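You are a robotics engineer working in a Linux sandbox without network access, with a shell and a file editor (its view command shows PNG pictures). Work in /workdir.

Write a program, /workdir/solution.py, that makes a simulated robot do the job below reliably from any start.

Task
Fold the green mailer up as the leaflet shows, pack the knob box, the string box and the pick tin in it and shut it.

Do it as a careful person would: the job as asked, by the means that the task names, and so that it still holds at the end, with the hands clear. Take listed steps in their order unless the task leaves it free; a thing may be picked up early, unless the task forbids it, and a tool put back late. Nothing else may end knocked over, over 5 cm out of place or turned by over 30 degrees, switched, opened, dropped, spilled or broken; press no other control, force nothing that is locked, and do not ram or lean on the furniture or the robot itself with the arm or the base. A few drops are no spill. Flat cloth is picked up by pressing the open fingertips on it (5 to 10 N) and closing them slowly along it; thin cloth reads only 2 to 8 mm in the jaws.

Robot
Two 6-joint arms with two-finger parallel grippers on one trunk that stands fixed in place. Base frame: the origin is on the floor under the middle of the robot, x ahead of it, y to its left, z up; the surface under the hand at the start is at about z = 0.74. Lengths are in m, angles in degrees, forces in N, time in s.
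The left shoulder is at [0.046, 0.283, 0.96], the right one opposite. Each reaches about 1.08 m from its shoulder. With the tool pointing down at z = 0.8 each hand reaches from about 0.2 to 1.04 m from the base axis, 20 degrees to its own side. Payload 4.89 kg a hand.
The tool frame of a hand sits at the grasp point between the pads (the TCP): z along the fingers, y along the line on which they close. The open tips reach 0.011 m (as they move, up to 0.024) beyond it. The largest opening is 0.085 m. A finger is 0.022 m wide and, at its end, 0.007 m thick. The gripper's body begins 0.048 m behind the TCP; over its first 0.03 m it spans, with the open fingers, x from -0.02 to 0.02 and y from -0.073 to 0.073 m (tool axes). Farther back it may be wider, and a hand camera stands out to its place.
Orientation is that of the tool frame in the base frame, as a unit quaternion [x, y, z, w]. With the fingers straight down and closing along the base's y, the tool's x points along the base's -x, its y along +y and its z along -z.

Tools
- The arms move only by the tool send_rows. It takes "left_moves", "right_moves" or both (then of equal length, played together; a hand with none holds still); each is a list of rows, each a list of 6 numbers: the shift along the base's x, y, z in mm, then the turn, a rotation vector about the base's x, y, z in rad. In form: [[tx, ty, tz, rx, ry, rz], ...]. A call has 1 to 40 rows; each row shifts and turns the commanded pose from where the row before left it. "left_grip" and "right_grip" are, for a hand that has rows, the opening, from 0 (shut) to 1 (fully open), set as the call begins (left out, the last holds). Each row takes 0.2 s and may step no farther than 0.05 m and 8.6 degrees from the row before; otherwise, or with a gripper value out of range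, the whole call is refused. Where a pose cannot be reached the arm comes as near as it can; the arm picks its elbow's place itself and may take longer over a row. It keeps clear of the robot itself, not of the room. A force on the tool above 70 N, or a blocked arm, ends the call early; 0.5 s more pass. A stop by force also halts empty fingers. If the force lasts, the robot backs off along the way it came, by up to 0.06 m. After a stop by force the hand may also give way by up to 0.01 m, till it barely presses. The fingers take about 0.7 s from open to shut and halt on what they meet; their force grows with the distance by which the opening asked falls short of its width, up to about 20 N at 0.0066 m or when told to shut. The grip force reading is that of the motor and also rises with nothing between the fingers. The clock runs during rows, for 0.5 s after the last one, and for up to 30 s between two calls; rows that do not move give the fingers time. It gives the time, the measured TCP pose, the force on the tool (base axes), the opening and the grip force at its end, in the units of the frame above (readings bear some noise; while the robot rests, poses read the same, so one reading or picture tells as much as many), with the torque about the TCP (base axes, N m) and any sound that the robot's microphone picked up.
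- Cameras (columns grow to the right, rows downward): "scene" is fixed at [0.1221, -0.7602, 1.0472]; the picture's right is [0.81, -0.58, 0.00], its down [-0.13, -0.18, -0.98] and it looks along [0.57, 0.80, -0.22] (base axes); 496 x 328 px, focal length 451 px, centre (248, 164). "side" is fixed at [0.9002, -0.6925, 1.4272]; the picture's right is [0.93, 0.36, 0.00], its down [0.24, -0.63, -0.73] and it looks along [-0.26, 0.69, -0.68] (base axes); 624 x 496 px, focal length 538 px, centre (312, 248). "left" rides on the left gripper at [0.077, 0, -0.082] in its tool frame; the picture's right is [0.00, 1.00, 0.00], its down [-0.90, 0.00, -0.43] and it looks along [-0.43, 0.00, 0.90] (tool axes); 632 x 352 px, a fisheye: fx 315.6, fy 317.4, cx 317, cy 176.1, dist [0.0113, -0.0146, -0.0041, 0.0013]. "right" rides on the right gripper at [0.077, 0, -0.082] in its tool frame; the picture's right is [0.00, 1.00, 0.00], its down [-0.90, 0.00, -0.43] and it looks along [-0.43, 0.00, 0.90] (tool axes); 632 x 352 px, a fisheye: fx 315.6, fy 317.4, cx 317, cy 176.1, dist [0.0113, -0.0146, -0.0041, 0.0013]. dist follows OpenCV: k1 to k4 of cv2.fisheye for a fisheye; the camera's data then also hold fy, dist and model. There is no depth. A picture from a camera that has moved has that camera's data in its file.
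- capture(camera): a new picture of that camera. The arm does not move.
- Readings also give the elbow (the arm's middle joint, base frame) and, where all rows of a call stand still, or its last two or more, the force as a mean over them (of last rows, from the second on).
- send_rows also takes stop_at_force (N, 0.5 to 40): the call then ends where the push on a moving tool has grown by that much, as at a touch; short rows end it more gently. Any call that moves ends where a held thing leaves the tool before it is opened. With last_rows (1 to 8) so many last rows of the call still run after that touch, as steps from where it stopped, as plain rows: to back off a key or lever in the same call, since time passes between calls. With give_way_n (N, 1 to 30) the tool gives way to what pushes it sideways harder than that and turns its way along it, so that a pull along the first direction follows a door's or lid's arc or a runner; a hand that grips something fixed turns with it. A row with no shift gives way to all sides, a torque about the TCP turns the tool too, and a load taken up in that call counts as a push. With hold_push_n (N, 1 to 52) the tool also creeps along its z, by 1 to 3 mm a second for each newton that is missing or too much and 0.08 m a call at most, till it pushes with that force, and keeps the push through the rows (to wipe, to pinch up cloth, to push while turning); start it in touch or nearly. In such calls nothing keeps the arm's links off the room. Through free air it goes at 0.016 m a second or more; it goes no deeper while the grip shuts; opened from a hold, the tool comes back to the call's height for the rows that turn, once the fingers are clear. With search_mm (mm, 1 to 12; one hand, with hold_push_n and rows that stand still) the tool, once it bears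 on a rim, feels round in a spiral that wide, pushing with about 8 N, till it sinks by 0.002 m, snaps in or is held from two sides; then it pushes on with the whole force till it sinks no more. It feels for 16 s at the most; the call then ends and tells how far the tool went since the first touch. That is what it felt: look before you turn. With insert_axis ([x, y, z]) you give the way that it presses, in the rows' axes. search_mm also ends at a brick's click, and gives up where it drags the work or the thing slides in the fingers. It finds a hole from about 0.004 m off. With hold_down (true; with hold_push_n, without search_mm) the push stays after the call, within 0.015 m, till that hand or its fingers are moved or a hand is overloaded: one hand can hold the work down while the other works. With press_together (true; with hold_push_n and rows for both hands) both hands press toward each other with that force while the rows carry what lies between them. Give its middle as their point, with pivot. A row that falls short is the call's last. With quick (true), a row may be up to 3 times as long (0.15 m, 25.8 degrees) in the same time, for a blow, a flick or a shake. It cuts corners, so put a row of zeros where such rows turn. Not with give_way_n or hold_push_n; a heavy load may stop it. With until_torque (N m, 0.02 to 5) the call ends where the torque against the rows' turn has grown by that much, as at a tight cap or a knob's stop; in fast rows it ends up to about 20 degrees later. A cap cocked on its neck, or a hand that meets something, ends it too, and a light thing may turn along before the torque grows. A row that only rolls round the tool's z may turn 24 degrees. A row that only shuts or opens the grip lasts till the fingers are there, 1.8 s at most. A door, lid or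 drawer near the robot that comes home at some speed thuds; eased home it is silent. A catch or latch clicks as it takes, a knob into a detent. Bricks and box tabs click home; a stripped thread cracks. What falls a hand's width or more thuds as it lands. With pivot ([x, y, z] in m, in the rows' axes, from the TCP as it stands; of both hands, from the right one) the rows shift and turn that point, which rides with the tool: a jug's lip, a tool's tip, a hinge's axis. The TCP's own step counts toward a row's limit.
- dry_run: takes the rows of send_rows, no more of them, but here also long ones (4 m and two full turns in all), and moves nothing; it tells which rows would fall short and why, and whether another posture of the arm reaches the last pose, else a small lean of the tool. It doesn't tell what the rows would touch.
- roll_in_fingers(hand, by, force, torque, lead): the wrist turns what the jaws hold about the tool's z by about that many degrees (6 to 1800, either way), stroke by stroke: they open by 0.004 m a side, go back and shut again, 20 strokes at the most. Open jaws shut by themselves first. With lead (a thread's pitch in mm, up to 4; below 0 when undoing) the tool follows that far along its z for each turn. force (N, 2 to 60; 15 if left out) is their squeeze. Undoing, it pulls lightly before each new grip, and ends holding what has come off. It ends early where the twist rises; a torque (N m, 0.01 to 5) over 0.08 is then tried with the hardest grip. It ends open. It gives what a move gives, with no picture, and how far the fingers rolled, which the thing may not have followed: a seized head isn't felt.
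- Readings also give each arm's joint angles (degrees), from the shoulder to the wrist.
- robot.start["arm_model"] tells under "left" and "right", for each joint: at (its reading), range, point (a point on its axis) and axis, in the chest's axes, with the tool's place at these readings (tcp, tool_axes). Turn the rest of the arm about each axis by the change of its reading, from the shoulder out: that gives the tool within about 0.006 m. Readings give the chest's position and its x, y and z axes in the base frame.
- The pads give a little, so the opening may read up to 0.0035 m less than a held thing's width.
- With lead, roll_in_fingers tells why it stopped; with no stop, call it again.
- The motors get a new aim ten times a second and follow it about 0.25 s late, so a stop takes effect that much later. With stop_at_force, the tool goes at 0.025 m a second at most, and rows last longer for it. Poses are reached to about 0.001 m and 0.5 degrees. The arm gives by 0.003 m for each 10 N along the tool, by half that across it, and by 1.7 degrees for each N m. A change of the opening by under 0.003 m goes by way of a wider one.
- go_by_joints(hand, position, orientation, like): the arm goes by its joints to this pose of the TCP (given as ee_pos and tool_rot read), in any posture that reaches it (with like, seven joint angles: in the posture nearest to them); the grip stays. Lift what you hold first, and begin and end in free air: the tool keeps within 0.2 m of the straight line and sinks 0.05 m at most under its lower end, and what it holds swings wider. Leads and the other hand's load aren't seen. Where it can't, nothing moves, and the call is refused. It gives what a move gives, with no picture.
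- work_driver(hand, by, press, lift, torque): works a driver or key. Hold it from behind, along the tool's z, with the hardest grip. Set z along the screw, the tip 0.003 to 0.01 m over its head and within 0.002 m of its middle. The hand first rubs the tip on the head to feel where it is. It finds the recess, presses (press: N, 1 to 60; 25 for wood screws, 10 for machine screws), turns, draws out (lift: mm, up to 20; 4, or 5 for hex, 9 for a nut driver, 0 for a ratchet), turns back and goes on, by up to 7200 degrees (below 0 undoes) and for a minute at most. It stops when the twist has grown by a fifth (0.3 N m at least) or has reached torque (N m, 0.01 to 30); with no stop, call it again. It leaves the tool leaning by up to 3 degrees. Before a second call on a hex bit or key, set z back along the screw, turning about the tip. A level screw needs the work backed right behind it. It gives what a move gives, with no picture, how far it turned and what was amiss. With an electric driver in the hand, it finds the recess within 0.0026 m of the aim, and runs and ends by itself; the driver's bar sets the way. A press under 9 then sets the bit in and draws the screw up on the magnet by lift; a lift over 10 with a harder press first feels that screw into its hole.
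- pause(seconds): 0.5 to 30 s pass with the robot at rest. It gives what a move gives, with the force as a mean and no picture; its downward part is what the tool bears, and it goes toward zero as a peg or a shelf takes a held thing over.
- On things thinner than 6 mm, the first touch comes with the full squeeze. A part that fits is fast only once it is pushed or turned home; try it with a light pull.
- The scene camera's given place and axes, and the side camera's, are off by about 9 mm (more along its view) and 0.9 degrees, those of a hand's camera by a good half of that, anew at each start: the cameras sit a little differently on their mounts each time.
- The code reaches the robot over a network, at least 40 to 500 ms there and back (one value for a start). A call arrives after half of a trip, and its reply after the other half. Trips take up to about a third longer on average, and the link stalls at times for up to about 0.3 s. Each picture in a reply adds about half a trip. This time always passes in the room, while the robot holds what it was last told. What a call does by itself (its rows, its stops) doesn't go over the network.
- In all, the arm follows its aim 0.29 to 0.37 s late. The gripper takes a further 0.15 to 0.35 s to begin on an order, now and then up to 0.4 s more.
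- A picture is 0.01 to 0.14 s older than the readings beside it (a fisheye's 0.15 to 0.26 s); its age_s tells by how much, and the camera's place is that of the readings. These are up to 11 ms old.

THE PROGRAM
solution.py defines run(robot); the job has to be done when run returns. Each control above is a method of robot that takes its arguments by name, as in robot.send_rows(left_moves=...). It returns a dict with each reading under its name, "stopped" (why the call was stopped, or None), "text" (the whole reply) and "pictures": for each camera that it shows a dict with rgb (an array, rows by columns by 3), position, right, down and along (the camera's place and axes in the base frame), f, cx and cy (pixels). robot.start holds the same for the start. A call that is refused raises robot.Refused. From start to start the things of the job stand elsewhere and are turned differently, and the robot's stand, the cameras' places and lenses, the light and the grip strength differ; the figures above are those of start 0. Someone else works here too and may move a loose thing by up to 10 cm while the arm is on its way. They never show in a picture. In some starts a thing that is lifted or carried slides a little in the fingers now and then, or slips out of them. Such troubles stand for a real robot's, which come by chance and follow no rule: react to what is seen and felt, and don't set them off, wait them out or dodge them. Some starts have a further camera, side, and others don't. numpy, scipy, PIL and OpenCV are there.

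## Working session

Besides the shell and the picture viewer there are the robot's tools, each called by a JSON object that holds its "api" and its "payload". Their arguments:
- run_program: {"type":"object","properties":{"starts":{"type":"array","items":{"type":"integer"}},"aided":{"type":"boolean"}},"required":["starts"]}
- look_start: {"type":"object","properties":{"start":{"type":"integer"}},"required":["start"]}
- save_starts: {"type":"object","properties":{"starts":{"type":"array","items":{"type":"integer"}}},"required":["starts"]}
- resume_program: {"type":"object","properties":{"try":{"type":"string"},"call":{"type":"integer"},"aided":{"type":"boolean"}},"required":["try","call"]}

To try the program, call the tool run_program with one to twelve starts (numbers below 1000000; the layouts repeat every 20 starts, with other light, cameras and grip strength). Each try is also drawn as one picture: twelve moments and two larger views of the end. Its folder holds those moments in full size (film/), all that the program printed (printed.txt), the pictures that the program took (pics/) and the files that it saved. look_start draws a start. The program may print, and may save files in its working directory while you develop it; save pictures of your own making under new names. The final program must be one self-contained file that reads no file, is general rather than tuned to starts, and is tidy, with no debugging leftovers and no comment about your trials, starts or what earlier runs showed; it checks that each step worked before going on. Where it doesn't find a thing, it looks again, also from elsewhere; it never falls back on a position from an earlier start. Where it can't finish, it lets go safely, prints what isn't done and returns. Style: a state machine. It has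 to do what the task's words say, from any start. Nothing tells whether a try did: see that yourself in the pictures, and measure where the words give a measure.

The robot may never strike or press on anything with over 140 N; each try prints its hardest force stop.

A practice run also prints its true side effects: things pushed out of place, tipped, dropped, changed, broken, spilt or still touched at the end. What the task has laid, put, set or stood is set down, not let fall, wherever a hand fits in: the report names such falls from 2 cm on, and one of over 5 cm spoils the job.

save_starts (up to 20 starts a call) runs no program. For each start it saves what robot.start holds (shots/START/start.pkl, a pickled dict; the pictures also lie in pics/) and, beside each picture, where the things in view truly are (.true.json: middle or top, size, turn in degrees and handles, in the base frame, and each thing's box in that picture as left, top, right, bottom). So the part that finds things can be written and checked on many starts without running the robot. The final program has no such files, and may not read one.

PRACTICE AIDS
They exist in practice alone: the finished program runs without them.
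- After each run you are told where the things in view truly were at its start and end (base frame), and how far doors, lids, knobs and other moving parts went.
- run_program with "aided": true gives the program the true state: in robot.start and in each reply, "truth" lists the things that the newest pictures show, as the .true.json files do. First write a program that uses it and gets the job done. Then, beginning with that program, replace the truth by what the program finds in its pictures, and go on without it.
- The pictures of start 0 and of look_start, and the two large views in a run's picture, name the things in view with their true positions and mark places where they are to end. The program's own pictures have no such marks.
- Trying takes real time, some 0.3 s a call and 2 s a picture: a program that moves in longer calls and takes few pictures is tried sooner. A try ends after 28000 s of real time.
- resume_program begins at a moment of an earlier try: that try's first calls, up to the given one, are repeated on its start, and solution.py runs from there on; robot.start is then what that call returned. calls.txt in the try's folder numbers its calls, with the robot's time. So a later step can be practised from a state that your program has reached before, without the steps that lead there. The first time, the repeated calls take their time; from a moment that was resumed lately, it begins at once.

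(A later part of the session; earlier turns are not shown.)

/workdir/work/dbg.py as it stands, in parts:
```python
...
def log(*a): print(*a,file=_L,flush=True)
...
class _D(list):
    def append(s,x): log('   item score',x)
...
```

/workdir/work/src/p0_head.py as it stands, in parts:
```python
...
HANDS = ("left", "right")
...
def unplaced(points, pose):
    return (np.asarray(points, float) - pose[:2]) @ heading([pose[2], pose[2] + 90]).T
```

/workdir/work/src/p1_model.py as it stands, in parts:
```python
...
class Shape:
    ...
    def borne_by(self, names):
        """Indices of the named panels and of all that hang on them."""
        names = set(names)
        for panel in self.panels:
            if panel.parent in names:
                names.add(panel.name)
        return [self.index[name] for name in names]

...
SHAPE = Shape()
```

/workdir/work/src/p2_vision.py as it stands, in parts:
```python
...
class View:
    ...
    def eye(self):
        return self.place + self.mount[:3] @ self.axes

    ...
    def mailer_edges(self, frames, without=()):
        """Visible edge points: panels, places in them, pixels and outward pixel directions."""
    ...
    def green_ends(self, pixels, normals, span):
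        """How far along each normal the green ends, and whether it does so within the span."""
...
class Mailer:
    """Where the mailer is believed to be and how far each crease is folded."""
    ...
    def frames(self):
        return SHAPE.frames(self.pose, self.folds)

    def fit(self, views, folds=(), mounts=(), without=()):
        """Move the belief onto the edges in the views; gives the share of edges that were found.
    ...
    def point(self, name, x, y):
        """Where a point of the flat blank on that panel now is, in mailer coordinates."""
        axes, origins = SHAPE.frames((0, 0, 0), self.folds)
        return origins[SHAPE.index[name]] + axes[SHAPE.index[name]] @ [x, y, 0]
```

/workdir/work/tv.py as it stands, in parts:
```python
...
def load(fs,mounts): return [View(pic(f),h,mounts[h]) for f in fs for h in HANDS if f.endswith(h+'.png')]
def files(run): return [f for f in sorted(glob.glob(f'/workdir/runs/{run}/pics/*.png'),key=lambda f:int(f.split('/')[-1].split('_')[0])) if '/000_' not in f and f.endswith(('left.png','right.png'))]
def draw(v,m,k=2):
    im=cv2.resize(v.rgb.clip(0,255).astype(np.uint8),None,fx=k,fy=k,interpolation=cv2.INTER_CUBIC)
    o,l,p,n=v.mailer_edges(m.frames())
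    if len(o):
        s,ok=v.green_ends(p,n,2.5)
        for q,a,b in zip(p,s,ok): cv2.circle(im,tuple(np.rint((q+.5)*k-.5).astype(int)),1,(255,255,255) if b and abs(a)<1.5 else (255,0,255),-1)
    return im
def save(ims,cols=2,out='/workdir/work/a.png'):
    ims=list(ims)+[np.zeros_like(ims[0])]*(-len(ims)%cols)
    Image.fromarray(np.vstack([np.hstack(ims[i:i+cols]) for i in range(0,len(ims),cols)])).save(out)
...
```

```bash
cd /workdir; for r in 109 114; do grep -E "^==|SEE" runs/039_start$r/log.txt | sed -n '/fold up the back/,/lock the right/p' | cut -c1-130;  sed -n '/lock the right side wall 0/,/lock the right side wall 1/p' runs/039_start$r/log.txt | grep -v "hold/press\|back_off" | cut -c1-170; done
```

```text
== 148 323s fold up the back wall 0
  SEE 163 r [0.87, 0.9] [-0.4  0.5  0.2] B=34
  SEE 173 r [0.93, 0.9] [-0.1  0.9  0.3] F=78(90) B=93 rBE=-30(0)
== 173 391s fold in the right ears 0
  SEE 174 r [0.9, 0.9] [-0.1  0.8  0.3] F=78(90) rBE=-30(0)
  SEE 175 r [0.89, 0.9] [-0.1  0.8  0.3] F=78(90) rBE=-30(0)
  SEE 179 r [0.71, 0.9] [1.1 0.7 0.4] F=78(90) TF=49(46) B=86(93) LID=-5(1) rBE=86(0)
  SEE 183 r [0.83, 0.91] [0.8 1.1 0.3] F=78(90) TF=50(46) B=84(93) LID=-6(1) rBE=93(0)
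  SEE 184 r [0.92, 0.91] [0.8 1.1 0.3] F=78(90) rFE=-32 TF=50(46) B=83(93) LID=-6(1) rBE=93(0)
  SEE 188 r [0.85, 0.91] [0.8 0.9 0.5] rFE=86(92) TF=50(46) B=84(93) LID=-6(1) rBE=92(0)
  SEE 192 r [0.84, 0.88] [1.1 0.8 0.5] F=78(85) rFE=-0(97) TF=49(46) B=83(93) LID=-6(1) rBE=92(0)
  SEE 196 r [0.92, 0.91] [ 0.7  1.2 -0.1] F=78(85) rFE=98(100) TF=49(46) B=84(93) LID=-6(1) rBE=93(0)
== 196 462s fold in the left ears 0
  SEE 201 l [0.92, 0.94] [0.  1.4 0.5] F=79(85) B=81(93)
  SEE 208 l [0.91, 0.92] [-0.1  0.9  0.4] F=78(85) B=81(93) lBE=-30
  SEE 212 l [0.81, 0.92] [-0.6  0.9  0.5] F=78(85) B=84(93) lBE=86(-28)
  SEE 216 l [0.79, 0.93] [-0.4  0.4 -0.5] F=78(85) B=80(93) LID=-3(1) lBE=94(-28)
  SEE 217 l [0.93, 0.93] [-0.4  0.5 -0.5] F=78(85) lFE=-32 B=80(93) LID=-3(1) lBE=94(-28)
  SEE 221 l [0.82, 0.91] [-1.5  0.  -0.5] lFE=88(90) B=80(93) LID=-3(1) lBE=94(-28)
== 221 529s lock the right side wall 0
== 221 529s lock the right side wall 0
222 fold_side1321/inspect/release/press  R[148.9  -3.    6.6] F[ 0.4  0.2 10.9] w86.0
223 fold_side1321/inspect/release/press  R[148.5  -4.1   7. ] F[1.2 1.6 4.7] w85.5
224 fold_side1321/inspect/release  R[203.9 -11.3  71.6] F[ 0.1 -0.2  0.2] w85.3
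225 fold_side1321/inspect/settle  R[190.5 -30.7 124. ] F[ 0.2 -0.2 -0.3] w0.1
226 PIC right green mailer[ -1.5  -1.  742.   -0.5   0. ] rT=0.4
  SEE 226 r [0.86, 0.88] [ 0.4  0.5 -0. ] B=80(93) LID=-4(1) lBE=96(-28)
227 fold_side1322/square_walls/steady/hold L[-33.4  -7.4  17.1] F[ 0.2  0.2 -0.7] w0.1 
228 fold_side1322/square_walls/steady/hold/settle L[-33.   -8.7   6.2] F[-0.6 -1.1  6. ] w0.1 
232 PIC right lBE=95.0 B=77.8
  SEE 232 r [0.9, 0.82] [-0.   1.2  0.1] F=85 B=79 LID=-3(1) lBE=98(95)
233 fold_side1322/square_walls (lF[-5.2 -2.3 32.7]) R[ 75.6 -71.1  48.6] F[-0.2  0.3  0.1] w0.1
234 fold_side1322/square_walls (lF[-5.1 -2.6 32.8]) R[ 75.4 -60.6  48.4] F[ 0.2 -0.4 -0.2] w0.1
235 fold_side1322/square_walls (lF[-5.  -1.9 33. ]) R[187.9 -90.8  79.7] F[ 0.2 -0.   0.7] w0.1
236 fold_side1322/square_walls (lF[-4.6 -2.  32.6]) R[119.5  83.7 123.8] F[-0.1  0.1 -0.1] w0.1
237 fold_side1322/square_walls/settle (lF[-4.4 -1.9 32.8]) R[120.9  63.8 125.7] F[ 0.  -0.1 -0.2] w0.1
238 fold_side1322/square_walls (lF[-5.3 -1.9 33.5]) R[201.6  80.5 126.8] F[ 0.8  0.4 -0.7] w0.1
239 fold_side1322/square_walls/steady/inspect/settle (lF[-4.3 -1.7 32.6]) R[190.3 -30.  124. ] F[ 0.2 -0.3  0. ] w0.1
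240 PIC right F=90.4 B=90.2
  SEE 240 r [0.89, 0.84] [1.4 0.9 0.2] F=90 rFE=97(100) B=93(90) LID=-4(1) lBE=98(95)
241 fold_side1322/square_walls (lF[-3.8 -1.6 32.5]) R[117.2  32.7 124.1] F[-0.2  0.3  0.3] w0.1
242 fold_side1322/square_walls/settle (lF[-3.8 -1.7 32.6]) R[121.3  41.6 124.5] F[-0.1 -0.2  0.1] w0.1
243 fold_side1322/square_walls (lF[-4.1 -2.2 33.1]) R[202.7  32.2 124.4] F[ 0.2 -0.  -0.2] w0.1
244 fold_side1322/square_walls/steady/inspect/settle (lF[-3.7 -1.2 32.3]) R[190.3 -30.8 125.9] F[ 0.  -0.4  0.1] w0.1
245 PIC right B=89.0
  SEE 245 r [0.89, 0.83] [1.3 0.9 0.2] F=90 rFE=96(100) B=91(89) LID=-4(1) lBE=99(95)
246 fold_side1324/lift_edge/hop (lF[-3.7 -2.1 32.8]) R[232.9 -25.8   8.1] F[-0.2  0.5 -0.4] w0.1
247 fold_side1324/lift_edge/settle (lF[-3.2 -1.3 32.7]) R[238.8 -25.4   1. ] F[ 0.3 -0.2 -0.1] w0.1
248 fold_side1324/lift_edge/press (lF[-3.3 -1.6 32.5]) R[238.8 -25.8   0.1] F[ 0.3 -0.1  0.1] w0.1
249 fold_side1324/lift_edge/press (lF[-3.5 -0.9 32.5]) R[239.  -25.3  -0.1] F[-0.4 -0.4  1.4] w0.1
250 fold_side1324/lift_edge/press (lF[-3.  -1.1 32.5]) R[239.  -25.3  -0.1] F[-0.4 -0.6  1.4] w0.1
251 fold_side1324/lift_edge/press (lF[-3.4 -1.3 32.3]) R[239.3 -24.7   0.1] F[-0.8 -1.   2.1] w0.1
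252 fold_side1324/lift_edge/press (lF[-3.5 -1.1 32.5]) R[237.  -25.6  -0.2] F[0.6 0.7 2.3] w0.1
253 fold_side1324/lift_edge/press (lF[-3.  -1.4 32.6]) R[235.4 -25.1  -0.1] F[ 1.5 -0.6  2.6] w0.1
254 fold_side1324/lift_edge/press (lF[-3.  -1.3 32.5]) R[232.8 -24.5  -0. ] F[ 1.2 -0.4  2.5] w0.1
255 fold_side1324/lift_edge/press (lF[-3.2 -1.3 32.5]) R[232.  -24.5  -0. ] F[4.8 0.5 2. ] w0.1
256 fold_side1324/lift_edge/press (lF[-3.  -1.3 32.3]) R[231.8 -24.5  -0. ] F[ 6.9 -0.1  2. ] w0.1
257 fold_side1324/lift_edge/press (lF[-3.6 -1.3 32.6]) R[231.6 -24.4  -0. ] F[ 9.6 -1.6  2.5] w0.1
258 fold_side1324/lift_edge (lF[-3.4 -0.9 32.7]) R[204.2 -24.3  50.5] F[5.  1.7 4.9] w0.1
259 fold_side1324/lift_edge (lF[-3.1 -1.1 32.3]) R[237.4 -25.   48.2] F[ 0.1 -0.1  0.2] w0.1
260 fold_side1325/inspect/settle (lF[-3.2 -0.7 32.3]) R[187.5 -29.3 125.9] F[-0.7 -0.2  0. ] w0.1
261 PIC right
  SEE 261 r [0.82, 0.83] [0.9 0.2 0. ] rFE=95(100) LID=-4(1) lBE=100(95) rI=16(-0)
262 fold_side1327 (lF[-5.7 -1.3 32.9]) R[ 97.1  -7.3 101.6] F[-0.3  0.8  0.9] w0.1
263 fold_side1330 (lF[-4.1 -0.4 31.9]) R[114.3  -8.7  43.2] F[ 1.6  0.1 -0.1] w0.1
264 fold_side1334 (lF[-4.5 -1.  32.5]) R[129.3  -8.6  27.3] F[ 1.2  0.4 -0.5] w40.2
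265 fold_side1335 (lF[-3.7 -0.7 32.3]) R[100.5  -7.1  23.5] F[ 0.6 -0.5  1.2] w40.5
266 fold_side1339 (lF[-4.  -0.5 32.7]) R[100.1  -7.6  20.9] F[3.9 1.  2.6] w28.0
267 fold_side1339 (lF[-3.6 -0.7 32.5]) R[99.2 -7.9 20.7] F[0.4 2.5 2.2] w19.6
268 fold_side1339 (lF[-4.  -0.8 32.4]) R[100.2  -7.6  20.5] F[2.6 1.5 2.2] w9.1
269 fold_side1340/set_grip (lF[-3.5 -0.7 32.4]) R[98.8 -8.3 20.2] F[-0.2  0.1  0.5] w21.9
270 fold_side1341/press_tab_home (lF[-3.7 -1.5 32.7]) R[127.3 -32.6  86.1] F[-0.  -0.2  0.2] w21.9
271 fold_side1341/press_tab_home (lF[-2.5 -0.6 32.4]) R[ 92.5 -14.3  72.9] F[-0.2  0.5  0.5] w0.0
272 fold_side1341/press_tab_home (lF[-2.5 -0.5 32.5]) R[ 92.4 -15.7  65.7] F[ 0.1 -0.2  0.5] w0.0
273 fold_side1341/press_tab_home (lF[-2.6 -0.2 32.3]) R[ 92.3 -15.4  64.9] F[-0.5 -1.9  4.8] w0.0
274 fold_side1341/press_tab_home (lF[-2.4 -0.2 32.2]) R[ 92.4 -15.4  64.8] F[-1.4  0.9  6.5] w0.0
275 fold_side1341/press_tab_home (lF[-2.3 -0.1 32. ]) R[ 92.4 -15.4  64.6] F[-1.3 -0.6 13.1] w0.0
276 fold_side1341/press_tab_home (lF[-2.7 -0.  31.4]) R[159.  -37.1  98.6] F[-0.4  0.1 -1. ] w0.0
277 fold_side1343/inspect/settle (lF[-2.  -0.4 32. ]) R[190.6 -29.  125.3] F[ 0.1 -0.3 -0. ] w0.0
278 PIC right rT=27.1 rI=76.5
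  SEE 278 r [0.7, 0.66] [ 1.   0.1 -0.5] rFE=95(100) lBE=101(95) rI=92(76) rO=53(-0) rT=88(27)
!! FAIL the side wall did not lock
== 281 666s lock the right side wall 1
== 123 230s fold up the back wall 0
  SEE 138 r [0.88, 0.9] [-0.4 -1.  -0.3] B=33
  SEE 149 r [0.93, 0.87] [-0.1 -0.9 -0.3] F=78(90) lFE=-29(-32) B=93 rBE=-33(0)
== 149 294s fold in the right ears 0
  SEE 150 r [0.86, 0.88] [-0.2 -1.1 -0.3] F=78(90) lFE=-29(-32) LID=4(1) rBE=-34(0)
  SEE 151 r [0.88, 0.88] [-0.3 -1.1 -0.3] F=78(90) lFE=-29(-32) LID=4(1) rBE=-34(0)
  SEE 155 r [0.66, 0.84] [ 0.2  0.  -0.3] F=78(90) lFE=-29(-32) B=83(94) rBE=88(0)
  SEE 156 r [0.87, 0.85] [ 0.3  0.1 -0.4] F=78(90) rFE=-32 lFE=-29(-32) B=83(94) rBE=87(0)
  SEE 160 r [0.77, 0.86] [ 1.1 -0.6 -0.2] F=83(90) rFE=89(92) rBE=87(0)
== 160 322s fold in the left ears 0
  SEE 165 l [0.86, 0.87] [-0.  -1.5 -0.6] F=82(90) rFE=89(92) lFE=-29(-32)
  SEE 172 l [0.87, 0.88] [-0.2 -1.9 -0.7] F=83(90) rFE=89(92) lFE=-30(-32) rBE=86(89) lBE=-33(-31)
  SEE 176 l [0.85, 0.84] [-1.5 -2.  -0.7] F=83(90) rFE=90(92) lFE=-25(-32) rBE=86(89) lBE=93(-31)
  SEE 178 l [0.86, 0.84] [-1.5 -2.1 -0.7] F=82(90) lFE=-1(-32) rBE=86(89) lBE=92(-31)
  SEE 182 l [0.84, 0.85] [-1.6 -1.7 -0.8] F=83(90) lFE=85(88) lBE=92(-31)
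  SEE 186 l [0.85, 0.84] [-1.7 -1.7 -0.8] F=82(90) lFE=91(94) lBE=92(-31)
== 186 384s lock the right side wall 0
== 186 384s lock the right side wall 0
187 fold_side1321/inspect/release/press  R[147.2  -1.2   6.7] F[2.4 3.2 9.3] w85.5
188 fold_side1321/inspect/release/press  R[147.2  -1.3   6.9] F[0.4 0.3 6.4] w85.5
189 fold_side1321/inspect/release  R[204.4  -9.7  71.7] F[ 0.1 -0.4  0.2] w85.1
190 fold_side1321/inspect/settle  R[190.2 -30.3 123.5] F[-0.2 -0.3  0.4] w0.2
191 PIC right green mailer[ -2.8  -2.7 742.    0.2   0. ] rT=0.5 lBE=93.9
  SEE 191 r [0.82, 0.83] [ 0.2 -0.7  0.4] F=83(90) lFE=91(94)
192 fold_side1322/square_walls/steady/hold L[-31.5  -7.5  17.9] F[ 0.4  0.1 -0.5] w0.1 
193 fold_side1322/square_walls/steady/hold/settle L[-33.5  -7.9   6.3] F[0.6 0.8 3.1] w0.1 
199 PIC right F=83.2
  SEE 199 r [0.88, 0.8] [ 0.2 -0.7  0.5] F=83 lFE=91(93) B=83 LID=-2(1) lBE=97(94)
200 fold_side1322/square_walls (lF[-4.5 -0.2 34.1]) R[ 76.3 -69.1  48.9] F[-0.5  0.3 -0.1] w0.2
201 fold_side1322/square_walls (lF[-4.  -0.1 34.2]) R[ 76.6 -62.   49.5] F[ 0.6 -3.3  0.3] w0.2 stopped in row 7 (right hand): the force on the tool changed by as much as
202 fold_side1322/square_walls/renew_holds L[-33.4  -7.6   5.6] F[-9.6 -1.3 37.9] w0.1 
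203 fold_side1322/square_walls (lF[-9.8 -1.2 37.5]) R[189.2 -89.8  79.9] F[-0.6  0.5  0.3] w0.2
204 fold_side1322/square_walls (lF[-8.3 -1.1 37.5]) R[119.7  82.8 126.4] F[ 0.  -0.3  0.1] w0.2
205 fold_side1322/square_walls/settle (lF[-8.4 -1.2 37.8]) R[120.6  65.1 124.1] F[-0.1  0.1  0.1] w0.2
206 fold_side1322/square_walls (lF[-6.2  0.2 36.5]) R[199.2  81.7 124.3] F[-0.5 -0.7 -0.4] w0.2
207 fold_side1322/square_walls/steady/inspect/settle (lF[-5.3 -0.3 35.5]) R[190.4 -28.7 125.7] F[ 0.3 -0.3  0.2] w0.2
208 PIC right F=90.2 lFE=93.1 B=89.0
  SEE 208 r [0.9, 0.78] [ 1.3 -1.6  0.4] F=90 rFE=89(92) B=89 lBE=97(94)
209 fold_side1324/lift_edge/hop (lF[-5.3 -0.4 35.9]) R[237.7 -25.    8.4] F[ 0.2  0.3 -0.1] w0.2
210 fold_side1324/lift_edge/settle (lF[-5.1 -0.4 35.8]) R[236.3 -25.6   0.2] F[-0.   0.1  0.1] w0.2
211 fold_side1324/lift_edge/press (lF[-4.8 -0.6 35.9]) R[236.4 -25.6  -0.2] F[0.2 0.7 1.3] w0.2
212 fold_side1324/lift_edge/press (lF[-5.  -0.6 35.9]) R[236.2 -25.6  -0.2] F[ 2.5 -0.9  4.7] w0.2
213 fold_side1324/lift_edge/press (lF[-4.8 -0.7 35.6]) R[235.4 -25.6  -0.2] F[ 1.4 -0.4  2.5] w0.2
214 fold_side1324/lift_edge/press (lF[-4.8 -0.5 35.6]) R[233.3 -25.1   0.1] F[-0.1 -0.   0.6] w0.2
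215 fold_side1324/lift_edge/press (lF[-4.8 -0.5 35.7]) R[232.2 -25.   -0.2] F[2.1 0.8 1.4] w0.2
216 fold_side1324/lift_edge/press (lF[-4.8 -0.4 36.1]) R[231.9 -25.4  -0. ] F[ 6.5 -0.3  1.3] w0.2
217 fold_side1324/lift_edge/press (lF[-4.8 -0.4 35.9]) R[231.4 -25.4  -0. ] F[ 9.7 -0.6  1.2] w0.2
218 fold_side1324/lift_edge (lF[-4.6 -0.4 35.8]) R[204.4 -25.4  51. ] F[4.7 1.9 4.3] w0.2
219 fold_side1324/lift_edge (lF[-4.7 -0.2 35.8]) R[237.3 -26.7  48.3] F[ 0.3 -0.1  0.2] w0.2
220 fold_side1325/inspect/settle (lF[-5.5 -0.4 35.8]) R[189.4 -29.8 124.5] F[-0.6 -0.1  0.5] w0.2
221 PIC right
  SEE 221 r [0.82, 0.75] [ 1.  -1.7  0.3] rFE=88(92) lBE=98(94) rI=12(-0)
!! FAIL the side wall did not come off the table
== 224 453s lock the right side wall 1
```

```bash
cd /workdir; sed -n 74,99p work/st.py | cut -c1-260; for f in runs/033_start14/log.txt; do grep -n "tamp" $f | head -3; done; grep -B16 -A4 -m1 "tamp" runs/033_start14/log.txt | cut -c1-250
```

```text
def side(g,s):
    h,o=hands(s)
    g.edge(h,(226.3*s,-25),(-s,0),60,ori(),10,55,z=70)
    y=-8; g.point(h)
    O=lambda l:Rot.from_euler('y',l*s,degrees=True)*ori((0,-10))
    def pol(p,r,l=55): p=np.radians(p); return ([s*(98.3+r*np.cos(p)),y,1.5+r*np.sin(p)],O(l))
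    rr=lambda p:np.interp(p,[4,10,25,80],[119,113,108,100])
    g.move(**{h:[([250*s,y,40],O(55)),([240*s,y,10],None)]+[pol(p,rr(p)) for p in np.linspace(4,90,16)]},rest=0)
    g.move(**{h:[pol(70,105),pol(45,115),pol(25,115),pol(12,95),pol(14,58)]+[pol(p,52) for p in np.linspace(18,78,10)]+[([115*s,y,42],O(55))]},rest=0)
    sy=np.sign(O(0).apply([0,1,0])[0])*s
    g.point(h,40,0,sy*20)
    g.move(**{h:[([130*s,y,28],O(55))]},rest=5,**{h+'_grip':40/85})
    g.move(**{h:[([122*s,y,48],None),([103*s,y,52],None),([101.5*s,y,45],O(25)),([101*s,y,22],O(0))]},step=4,rstep=4,rest=3,tag='down'); g.look(h)
    for w in (28,18,0):
        g.point(h,max(w,9),0,sy*max(w,9.6)/2)
        g.move(**{h:[([100*s,y,20],O(0))]},step=2,rest=4,tag=f'w{w}',**{h+'_grip':w/85})
    g.look(h)
    g.grip(h,22); g.look(h); tamp(g,s)
def tamp(g,s):
    h,o=hands(s); g.point(h); R=ori((0,-10),(s,0))
    g.move(**{h:[([95*s,-8,80],None),([130*s,-30,85],None),([130*s,-30,85],R),([93*s,-15,80],R),([93*s,-15,70],R)]},rest=4)
    g.grip(h,0)
    for z in (66,64,62,60):
        r=g.move(**{h:[([93*s,-15,z],R)]},step=2,rest=3,tag='tamp')
        if g.force(h)[2]>9: break
    g.move(**{h:[([93*s,-15,80],R)]}); g.look(h)grep: runs/033_start14/log.txt: No such file or directory
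grep: runs/033_start14/log.txt: No such file or directory
```

View /workdir/runs/039_start109/film.png

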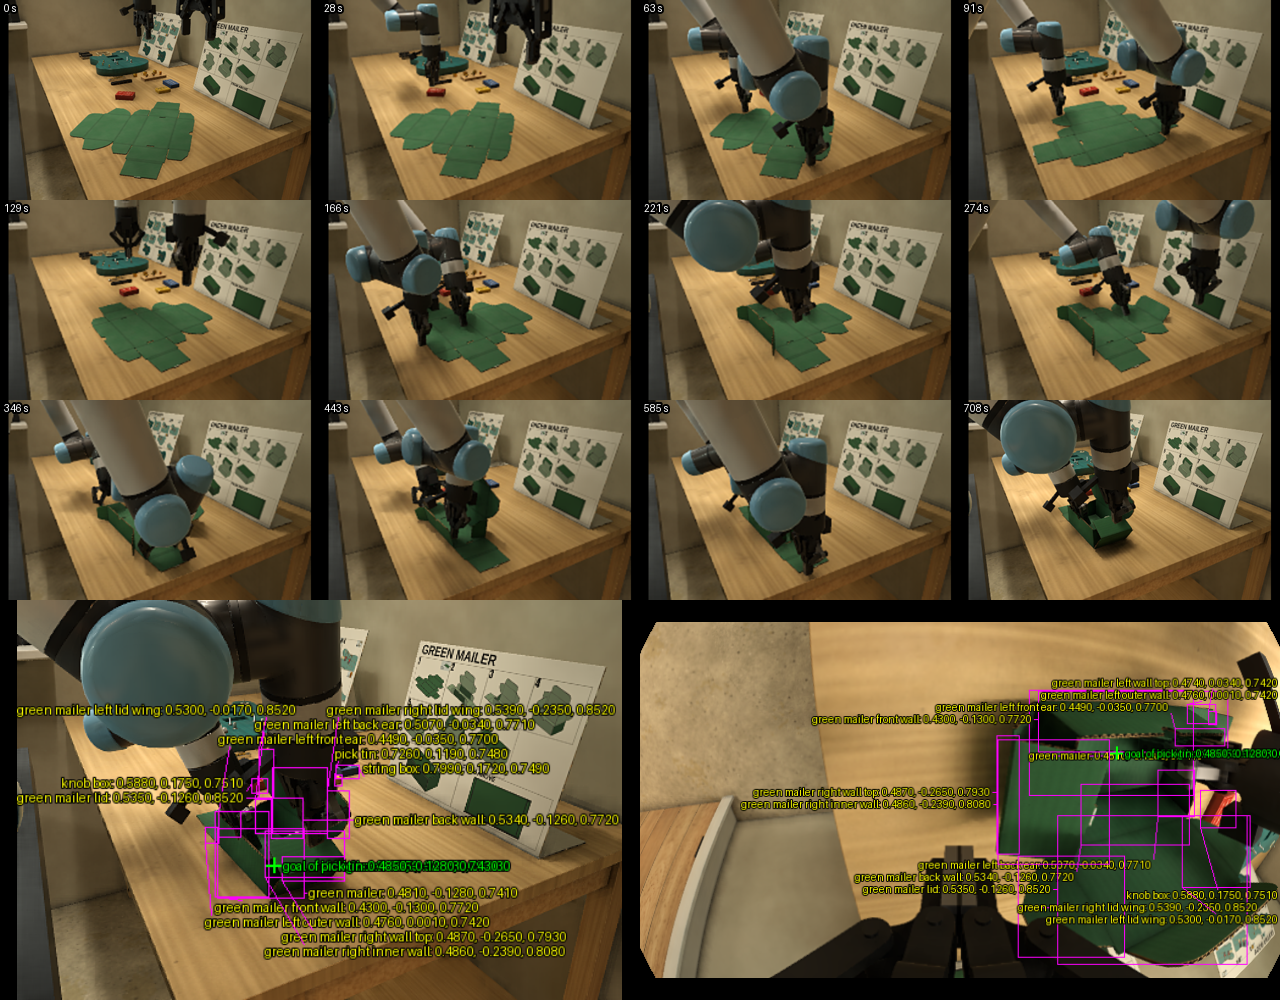

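```bash
cd /workdir; ls runs/033_start14 | tr '\n' ' '; for r in runs/0[23]*_start14; do f=$(grep -l "w28" $r/*.txt 2>/dev/null | head -1); [ -n "$f" ] && echo $f $(grep -c "w28" $f); done; f=$(grep -l "w28" runs/033_start14/*.txt | head -1); grep -B3 -A14 "^[0-9]* *w28" $f | cut -c1-330 | head -44
```

```text
calls.txt film film.png pics printed.txt solution.py runs/021_start14/printed.txt 1
runs/022_start14/printed.txt 1
runs/023_start14/printed.txt 1
runs/024_start14/printed.txt 1
runs/025_start14/printed.txt 1
runs/027_start14/printed.txt 1
runs/033_start14/printed.txt 2
159 arc  R[201.2 -24.6  49.5] F[2.8 1.3 1.6] w0.0
164 down  R[103.1  -7.5  20.7] F[-0.4 -0.1  0.6] w39.9
  T  F=91.2 rFE=89.4 rBE=89.3 rO=88.6 rT=93.4 rI=54.1
166 w28  R[102.3  -6.8  18.6] F[-1.2 -1.   0.9] w28.5
167 w18  R[100.8  -7.1  19.6] F[-6.3  0.4  2.4] w17.2
168 w0  R[100.3  -7.3  20.1] F[-11.6  -0.5   3.3] w9.1
  T  rO=89.9 rT=71.5 rI=108.7
  T  rT=76.6 rI=102.6
174 tamp  R[ 95.5 -14.   65.3] F[0.4 0.1 1.1] w0.0
175 tamp  R[ 95.8 -13.9  64.9] F[-2.4  0.7  4.9] w0.0 heard: click
176 tamp  R[ 95.8 -13.8  64.3] F[-0.2 -1.   7.5] w0.0
177 tamp  R[ 95.7 -13.8  63.9] F[-1.7 -0.2 12.6] w0.0
  T  rT=88.5 rI=90.8
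190 hold  R[31.1 -8.3  5.6] F[ 2.2 -2.9 34.5] w0.0
  T  LID=0.9
201 edge L[-230.   -24.    -0.1] F[-10.1   0.7   1.5] w0.0 
202 arc L[-202.6  -24.1   48.5] F[-3.8 -0.8  2.8] w0.0 
207 down L[-100.5   -7.8   22.4] F[0.7 0.1 1. ] w39.8 
  T M[1.1 0.9 1. ] yaw -82.0 tilt 0 lFE=89.4 lO=88.7 lT=97.8 lI=46.6
210 restore  R[32.6 -7.6  5.5] F[ 4.3 -2.4 36.2] w0.0
211 w28again L[-100.4   -8.    18.9] F[1.6 0.4 0.4] w28.3 
213 restore  R[32.3 -7.6  5.7] F[-0.2 -0.8 37.6] w0.0
214 w18again L[-100.3   -8.8   20.1] F[0.1 0.2 0.1] w18.4 
215 w0 L[-99.6  -9.1  19.6] F[ 2.2 -1.2  0.2] w9.3 
  T M[0.1 1.  1. ] yaw -82.0 tilt 0 lO=90.0 lT=70.2 lI=109.9
  T  lT=76.4 lI=102.7
221 tamp L[-92.7 -15.4  66.3] F[ 0.   0.  -0.2] w0.1 
222 tamp L[-92.5 -15.5  65.2] F[-0.2 -0.5  2.5] w0.1  heard: click
223 tamp L[-92.9 -15.5  64.9] F[-0.1 -1.3  6.2] w0.1 
224 tamp L[-92.9 -15.4  64.4] F[ 0.4 -1.8  8. ] w0.1 
  T  lT=85.4 lI=93.9
  T M[0. 0. 1.] yaw -82.0 tilt 0 
237 pinch L[-96.2 -26.3  41. ] F[ 0.2 -1.  21.7] w9.3 
  T M[0. 0. 2.] yaw -82.0 tilt 0 LID=-0.0 lI=95.0
239 wM  R[ 50.1  35.9 110.9] F[ 0.8 -1.2 -0.3] w0.0
```

```bash
cd /workdir; python - <<'E'
import pickle,glob,numpy as np
np.set_printoptions(precision=0,suppress=True,linewidth=200)
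for s in (100,102,103,109,112):
    S=pickle.load(open(glob.glob(f'runs/038_start{s}/**/state_10.pkl',recursive=True)[0],'rb')); print(s,S['layout'][0],*S['d']['route'])
E
grep -h "^[0-9].*passed" runs/038_start{102,109,112}/log.txt | sed 's/place_blank[0-9]*\/slide_blank//; s/stops so far.*at 70 N stopped/stopped/' | cut -c1-150; grep -n "" runs/039_start100/calls.txt | sed -n 19,23p | cut -c1-400
```

```text
100 [ 323. -491.    0.] [ 695. -131. -226.] [ 588. -171. -226.] [ 528. -197.  -86.] [ 492. -203.  -86.]
102 [ 202. -114.  -45.] [722. -75.  75.] [ 643. -136.   75.] [ 575. -129.  -86.] [ 521. -135.  -86.]
103 [ 223. -438.    0.] [ 615. -218.  -22.] [ 615. -218.  -22.] [ 593. -188.  -86.] [ 492. -155.  -86.]
109 [ 269. -391.    0.] [ 537. -171.   50.] [ 537. -171.   50.] [ 476. -150.  -86.] [ 472. -125.  -86.]
112 [ 270. -437.    0.] [ 690. -153. -252.] [ 541. -161. -252.] [ 472. -174.  -86.] [ 472. -174.  -86.]
20  L[552.5  70.1   0.7] F[0.1 1.1 3.4] w0.0 R[ 570.  -306.7   -0.2] F[-1.7  0.8  2.5] w0.1 stopped in row 17 (left hand): the force on the tool passe
32  L[629.9  74.7   1.5] F[ 2.2 -1.2  4.2] w0.0 R[ 506.9 -280.8    1.1] F[ 0.9 -1.2  1.1] w0.1 stopped in row 10 (left hand): the force on the tool pa
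53  L[458.4  51.4   0.8] F[-0.2  0.   4.8] w0.0 R[ 466.4 -326.4    1.1] F[ 0.5 -1.   0.1] w0.0 stopped in row 7 (left hand): the force on the tool pas
65  L[582.4  42.7  -0. ] F[-2.3  0.5  3.2] w0.2 R[ 368.2 -266.1    0.1] F[-0.1 -1.2 -0.2] w0.1 stopped in row 13 (left hand): the force on the tool pa
32  L[542.3   8.9   0.8] F[0.8 0.6 1.4] w0.1 R[ 375.2 -330.     0.5] F[ 1.9 -0.6  2.3] w0.0 stopped in row 15 (right hand): the force on the tool pass
43  L[486.8  11.4   0.3] F[ 1.5 -0.1 -0.3] w0.0 R[ 431.1 -362.     2.8] F[0.4 0.  1.8] w0.0 stopped in row 9 (right hand): the force on the tool passe
19:19 35.6 s send_rows
20:20 37.4 s send_rows
21:21 46.1 s send_rows
22:22 49.3 s send_rows
23:23 52.5 s send_rows
```

```bash
cd /workdir/work; python - <<'E'
from tv import *
fs=files('039_start100'); print([f.split('/')[-1] for f in fs][6:])
M={h:np.zeros(6) for h in HANDS}
save([v.rgb.astype(np.uint8) for v in load([f for f in fs if 'right' in f][5:7],M)])
E
```

```text
['017_right.png', '018_left.png', '022_left.png', '023_right.png', '033_right.png', '034_left.png', '038_left.png', '039_right.png', '049_right.png', '050_left.png', '055_left.png', '056_right.png']
```

View /workdir/work/a.png

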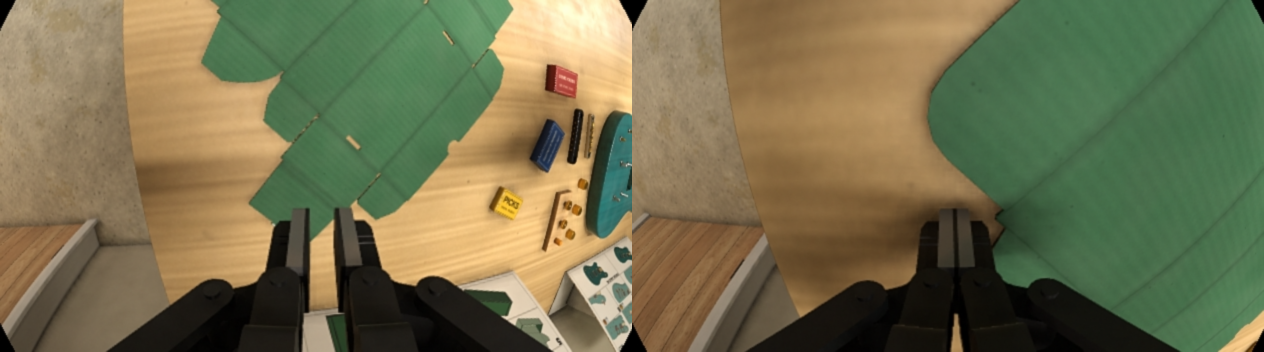

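```bash
cd /workdir/work; cat >> tv.py <<'E'
import pickle,re
def state(run,n):
    S=pickle.load(open(glob.glob(f'/workdir/runs/{run}/**/state_{n}.pkl',recursive=True)[0],'rb'))
    m=Mailer([0,0,0]); m.__dict__.update(S['mailer']); return m,S['d']['mounts']
def picof(run,call):
    L=[l.split()[:3] for l in open(f'/workdir/runs/{run}/log.txt') if re.match(r'\d+ PIC (left|right)',l)]
    h=[l[2] for l in L if int(l[0])==call][0]
    return [f for f in files(run) if f.endswith(h+'.png')][[int(l[0]) for l in L if l[2]==h].index(call)-len([l for l in L if l[2]==h])]
E
cat > t7.py <<'E'
from tv import *
def curve(m,v,name,angles):
    out=[]
    for a in angles:
        m.folds[name]=a; o,l,p,n=v.mailer_edges(m.frames()); s,ok=v.green_ends(p,n,3); q=ok*np.exp(-(s/3)**2); b=np.isin(o,SHAPE.borne_by([name]))
        out.append((a,(q[b]-.25).sum(),(q-.25).sum(),(q-.5).sum()))
    out=np.array(out); print(name,[out[out[:,k].argmax(),0] for k in (1,2,3)]); m.folds[name]=out[out[:,3].argmax(),0]
ims=[]
for run,st,call,name,upd,rg in (('039_start109',196,192,('front ear',1),{},range(-60,120,2)),('039_start114',186,178,('front ear',-1),{},range(-60,120,2)),('039_start114',224,221,('inner',1),{},range(0,50,1)),('039_start109',281,278,('outer',1),{('top',1):27,('inner',1):76},range(30,90,1))):
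    m,M=state(run,st); m.folds.update(upd); v=load([picof(run,call)],M)[0]; m.fit([v],without=SHAPE.borne_by([name])); curve(m,v,name,rg); ims.append(draw(v,m,1))
save(ims)
E
python t7.py; sed -n '/lock the right side wall 1/,$p' ../runs/039_start114/log.txt | grep -E "SEE|PIC" | cut -c1-150
```

```text
('front ear', 1) [np.float64(94.0), np.float64(94.0), np.float64(94.0)]
('front ear', -1) [np.float64(0.0), np.float64(2.0), np.float64(98.0)]
('inner', 1) [np.float64(13.0), np.float64(13.0), np.float64(13.0)]
('outer', 1) [np.float64(52.0), np.float64(52.0), np.float64(52.0)]
225 PIC right
  SEE 225 r [0.77, 0.79] [ 0.7 -2.   0.3] rFE=87(92) lBE=98(94) rI=13(-0)
226 PIC right
  SEE 226 r [0.87, 0.78] [ 0.7 -1.9  0.3] F=89 rFE=87(92) B=89 lBE=99(94) rI=13(-0)
236 PIC right
  SEE 236 r [0.77, 0.78] [ 0.9 -2.1  0.2] rFE=86(92) lBE=100(94) rI=14(-0)
```

View /workdir/work/a.png

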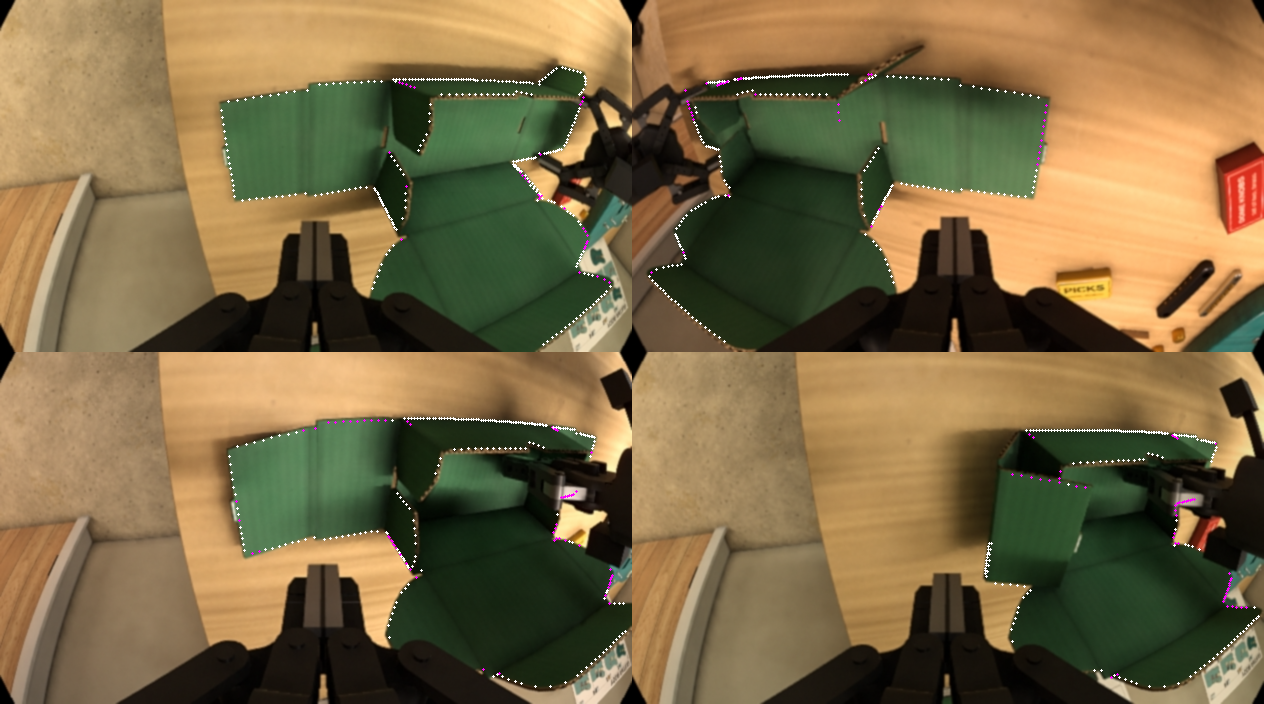

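```bash
cd /workdir/work; cat > t8.py <<'E'
from tv import *
ims=[]
for run,st,call in (('039_start114',224,221),('039_start114',224,236),('039_start109',221,261)):
    m,M=state(run,st); m.folds.update({'front':90,'back':89}); v=load([picof(run,call)],M)[0]; ns=[('outer',1),('top',1),('inner',1)]
    m.fit([v],['front','back','lid'],without=SHAPE.borne_by(ns)); m.folds[ns[2]]=14
    for _ in range(4): r=m.fit([v],ns)
    print(picof(run,call)[-14:],r,[round(m.folds[n],1) for n in ns],m.point(ns[2],226,0),np.r_[unplaced(v.eye()[:2],m.pose),v.eye()[2]]); ims.append(draw(v,m,2)[80:480,380:900])
m,M=state('039_start114',224); m.folds.update(dict(zip(ns,(7.5,0,19.5)))); ims.append(draw(load([picof('039_start114',236)],M)[0],m,2)[80:480,380:900])
save(ims)
E
python t8.py
```

```text
/260_right.png 0.7518518518518519 [np.float64(-1.4), np.float64(1.5), np.float64(11.8)] [224.7   0.   12.4] [ 213.9 -124.4  208.5]
/276_right.png 0.7601476014760148 [np.float64(-1.5), np.float64(2.3), np.float64(13.2)] [224.2   0.   14.4] [ 216.4 -124.   209.2]
/304_right.png 0.8 [np.float64(-1.6), np.float64(3.1), np.float64(14.5)] [223.7   0.   16.4] [ 212.1 -136.2  213.8]
```

View /workdir/work/a.png

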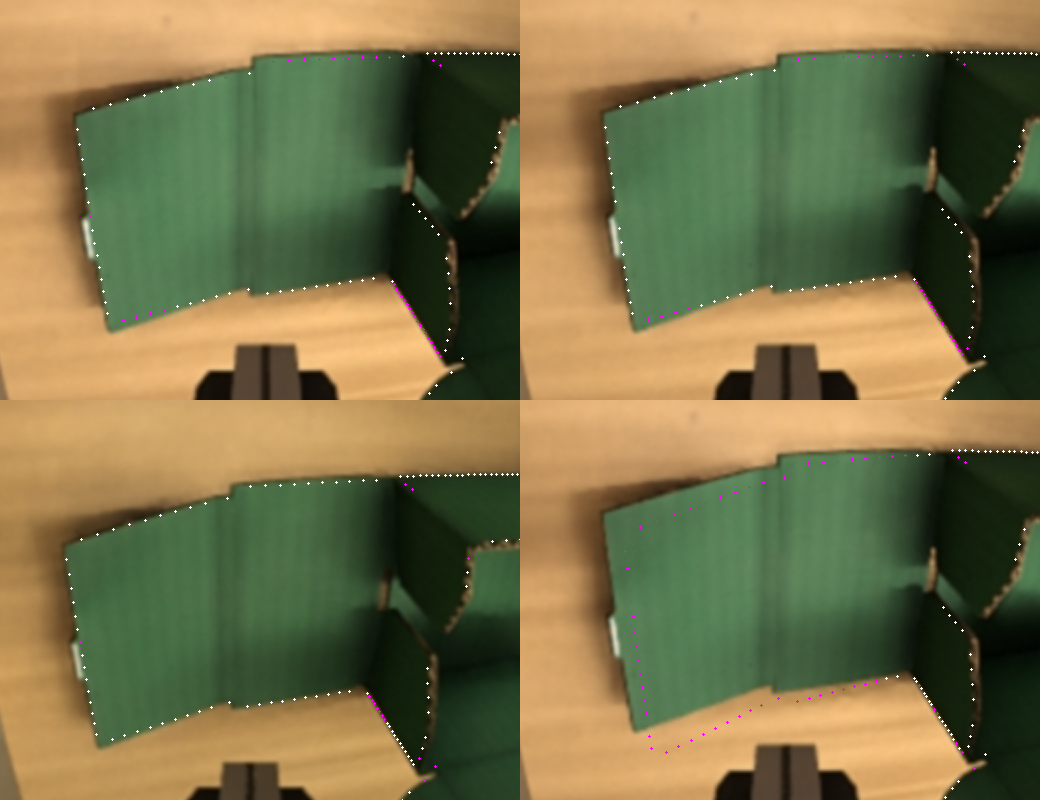

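```bash
cd /workdir; tail -18 runs/039_start114/log.txt | cut -c1-170; ls runs/039_start114/pics | tail -4 | tr '\n' ' '; ls runs/039_start114/film | tail -4 | tr '\n' ' '; grep -h -A1 " arc  R\[20" runs/02[1-7]_start14/printed.txt | cut -c1-150 | head -12
```

```text
226 PIC right
  SEE 226 r [0.87, 0.78] [ 0.7 -1.9  0.3] F=89 rFE=87(92) B=89 lBE=99(94) rI=13(-0)
227 fold_side1324/lift_edge/hop (lF[-4.8 -0.6 35.7]) R[238.2 -26.2  10.1] F[ 0.4  0.6 -0.3] w0.0
228 fold_side1324/lift_edge/settle (lF[-4.5 -0.7 35.7]) R[236.8 -24.6   1.2] F[ 4.1 -1.2  1.2] w0.0
229 fold_side1324/lift_edge/press (lF[-5.2 -0.5 35.6]) R[237.3 -24.4  -0.1] F[ 6.1 -2.7  1.4] w0.0
230 fold_side1324/lift_edge/press (lF[-4.9 -0.5 35.7]) R[237.2 -24.3  -0.1] F[ 6.2 -2.6  1.5] w0.0
231 fold_side1324/lift_edge/press (lF[-4.7 -0.2 35.8]) R[237.2 -24.3  -0.1] F[ 6.2 -2.2  1.3] w0.0
232 fold_side1324/lift_edge/press (lF[-5.2 -0.3 35.9]) R[237.1 -24.2  -0.1] F[ 9.5 -3.1  1.9] w0.0
233 fold_side1324/lift_edge (lF[-4.8 -0.1 35.6]) R[208.3 -23.9  49.1] F[2.1 0.6 0.9] w0.0
234 fold_side1324/lift_edge (lF[-4.6 -0.5 35.9]) R[241.1 -23.6  49.8] F[0.2 0.2 0.2] w0.0
235 fold_side1325/inspect/settle (lF[-4.3 -0.1 35.4]) R[191.  -29.8 125.6] F[-0.5 -0.3  0.3] w0.0
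236 PIC right
  SEE 236 r [0.77, 0.78] [ 0.9 -2.1  0.2] rFE=86(92) lBE=100(94) rI=14(-0)
!! FAIL the side wall did not come off the table
237 back_off945 (lF[-4.4 -0.3 35.6]) R[191.3 -30.4 125.3] F[-0.4 -0.4  0.3] w9.9
238 back_off947 (lF[-4.6 -0.  35.4]) R[230.7 -35.2 124.7] F[ 0.8 -0.1  0.3] w9.9
239 back_off949/stand_by/settle (lF[-4.  -0.5 35.3]) R[188.5 -31.2 124.8] F[-0.2  0.1  0. ] w0.1
== 239 477s lock the right side wall 2
265_right.json 265_right.png 276_right.json 276_right.png 08_261s.png 09_325s.png 10_388s.png 11_477s.png 130 arc  R[203.6 -27.   50.9] F[ 5.6 -2.   5.8] w0.0
135 down  R[102.2 -10.2  21.2] F[-0.7 -0.1  1. ] w40.0
--
12 arc  R[203.3 -27.6  49.9] F[5.7 3.9 5.9] w0.0
17 down  R[ 99.8 -11.   20.9] F[1.  0.  0.6] w41.0
--
12 arc  R[202.7 -27.5  50.6] F[5.4 3.8 5.2] w0.0
17 down  R[ 99.8 -15.7  20.3] F[1.6 1.  2.1] w41.0
--
27 arc  R[203.9 -24.7  48.3] F[ 4.7 -0.4  3.9] w0.0
32 down  R[102.3  -7.9  20.2] F[-0.7  0.   1.1] w39.9
```

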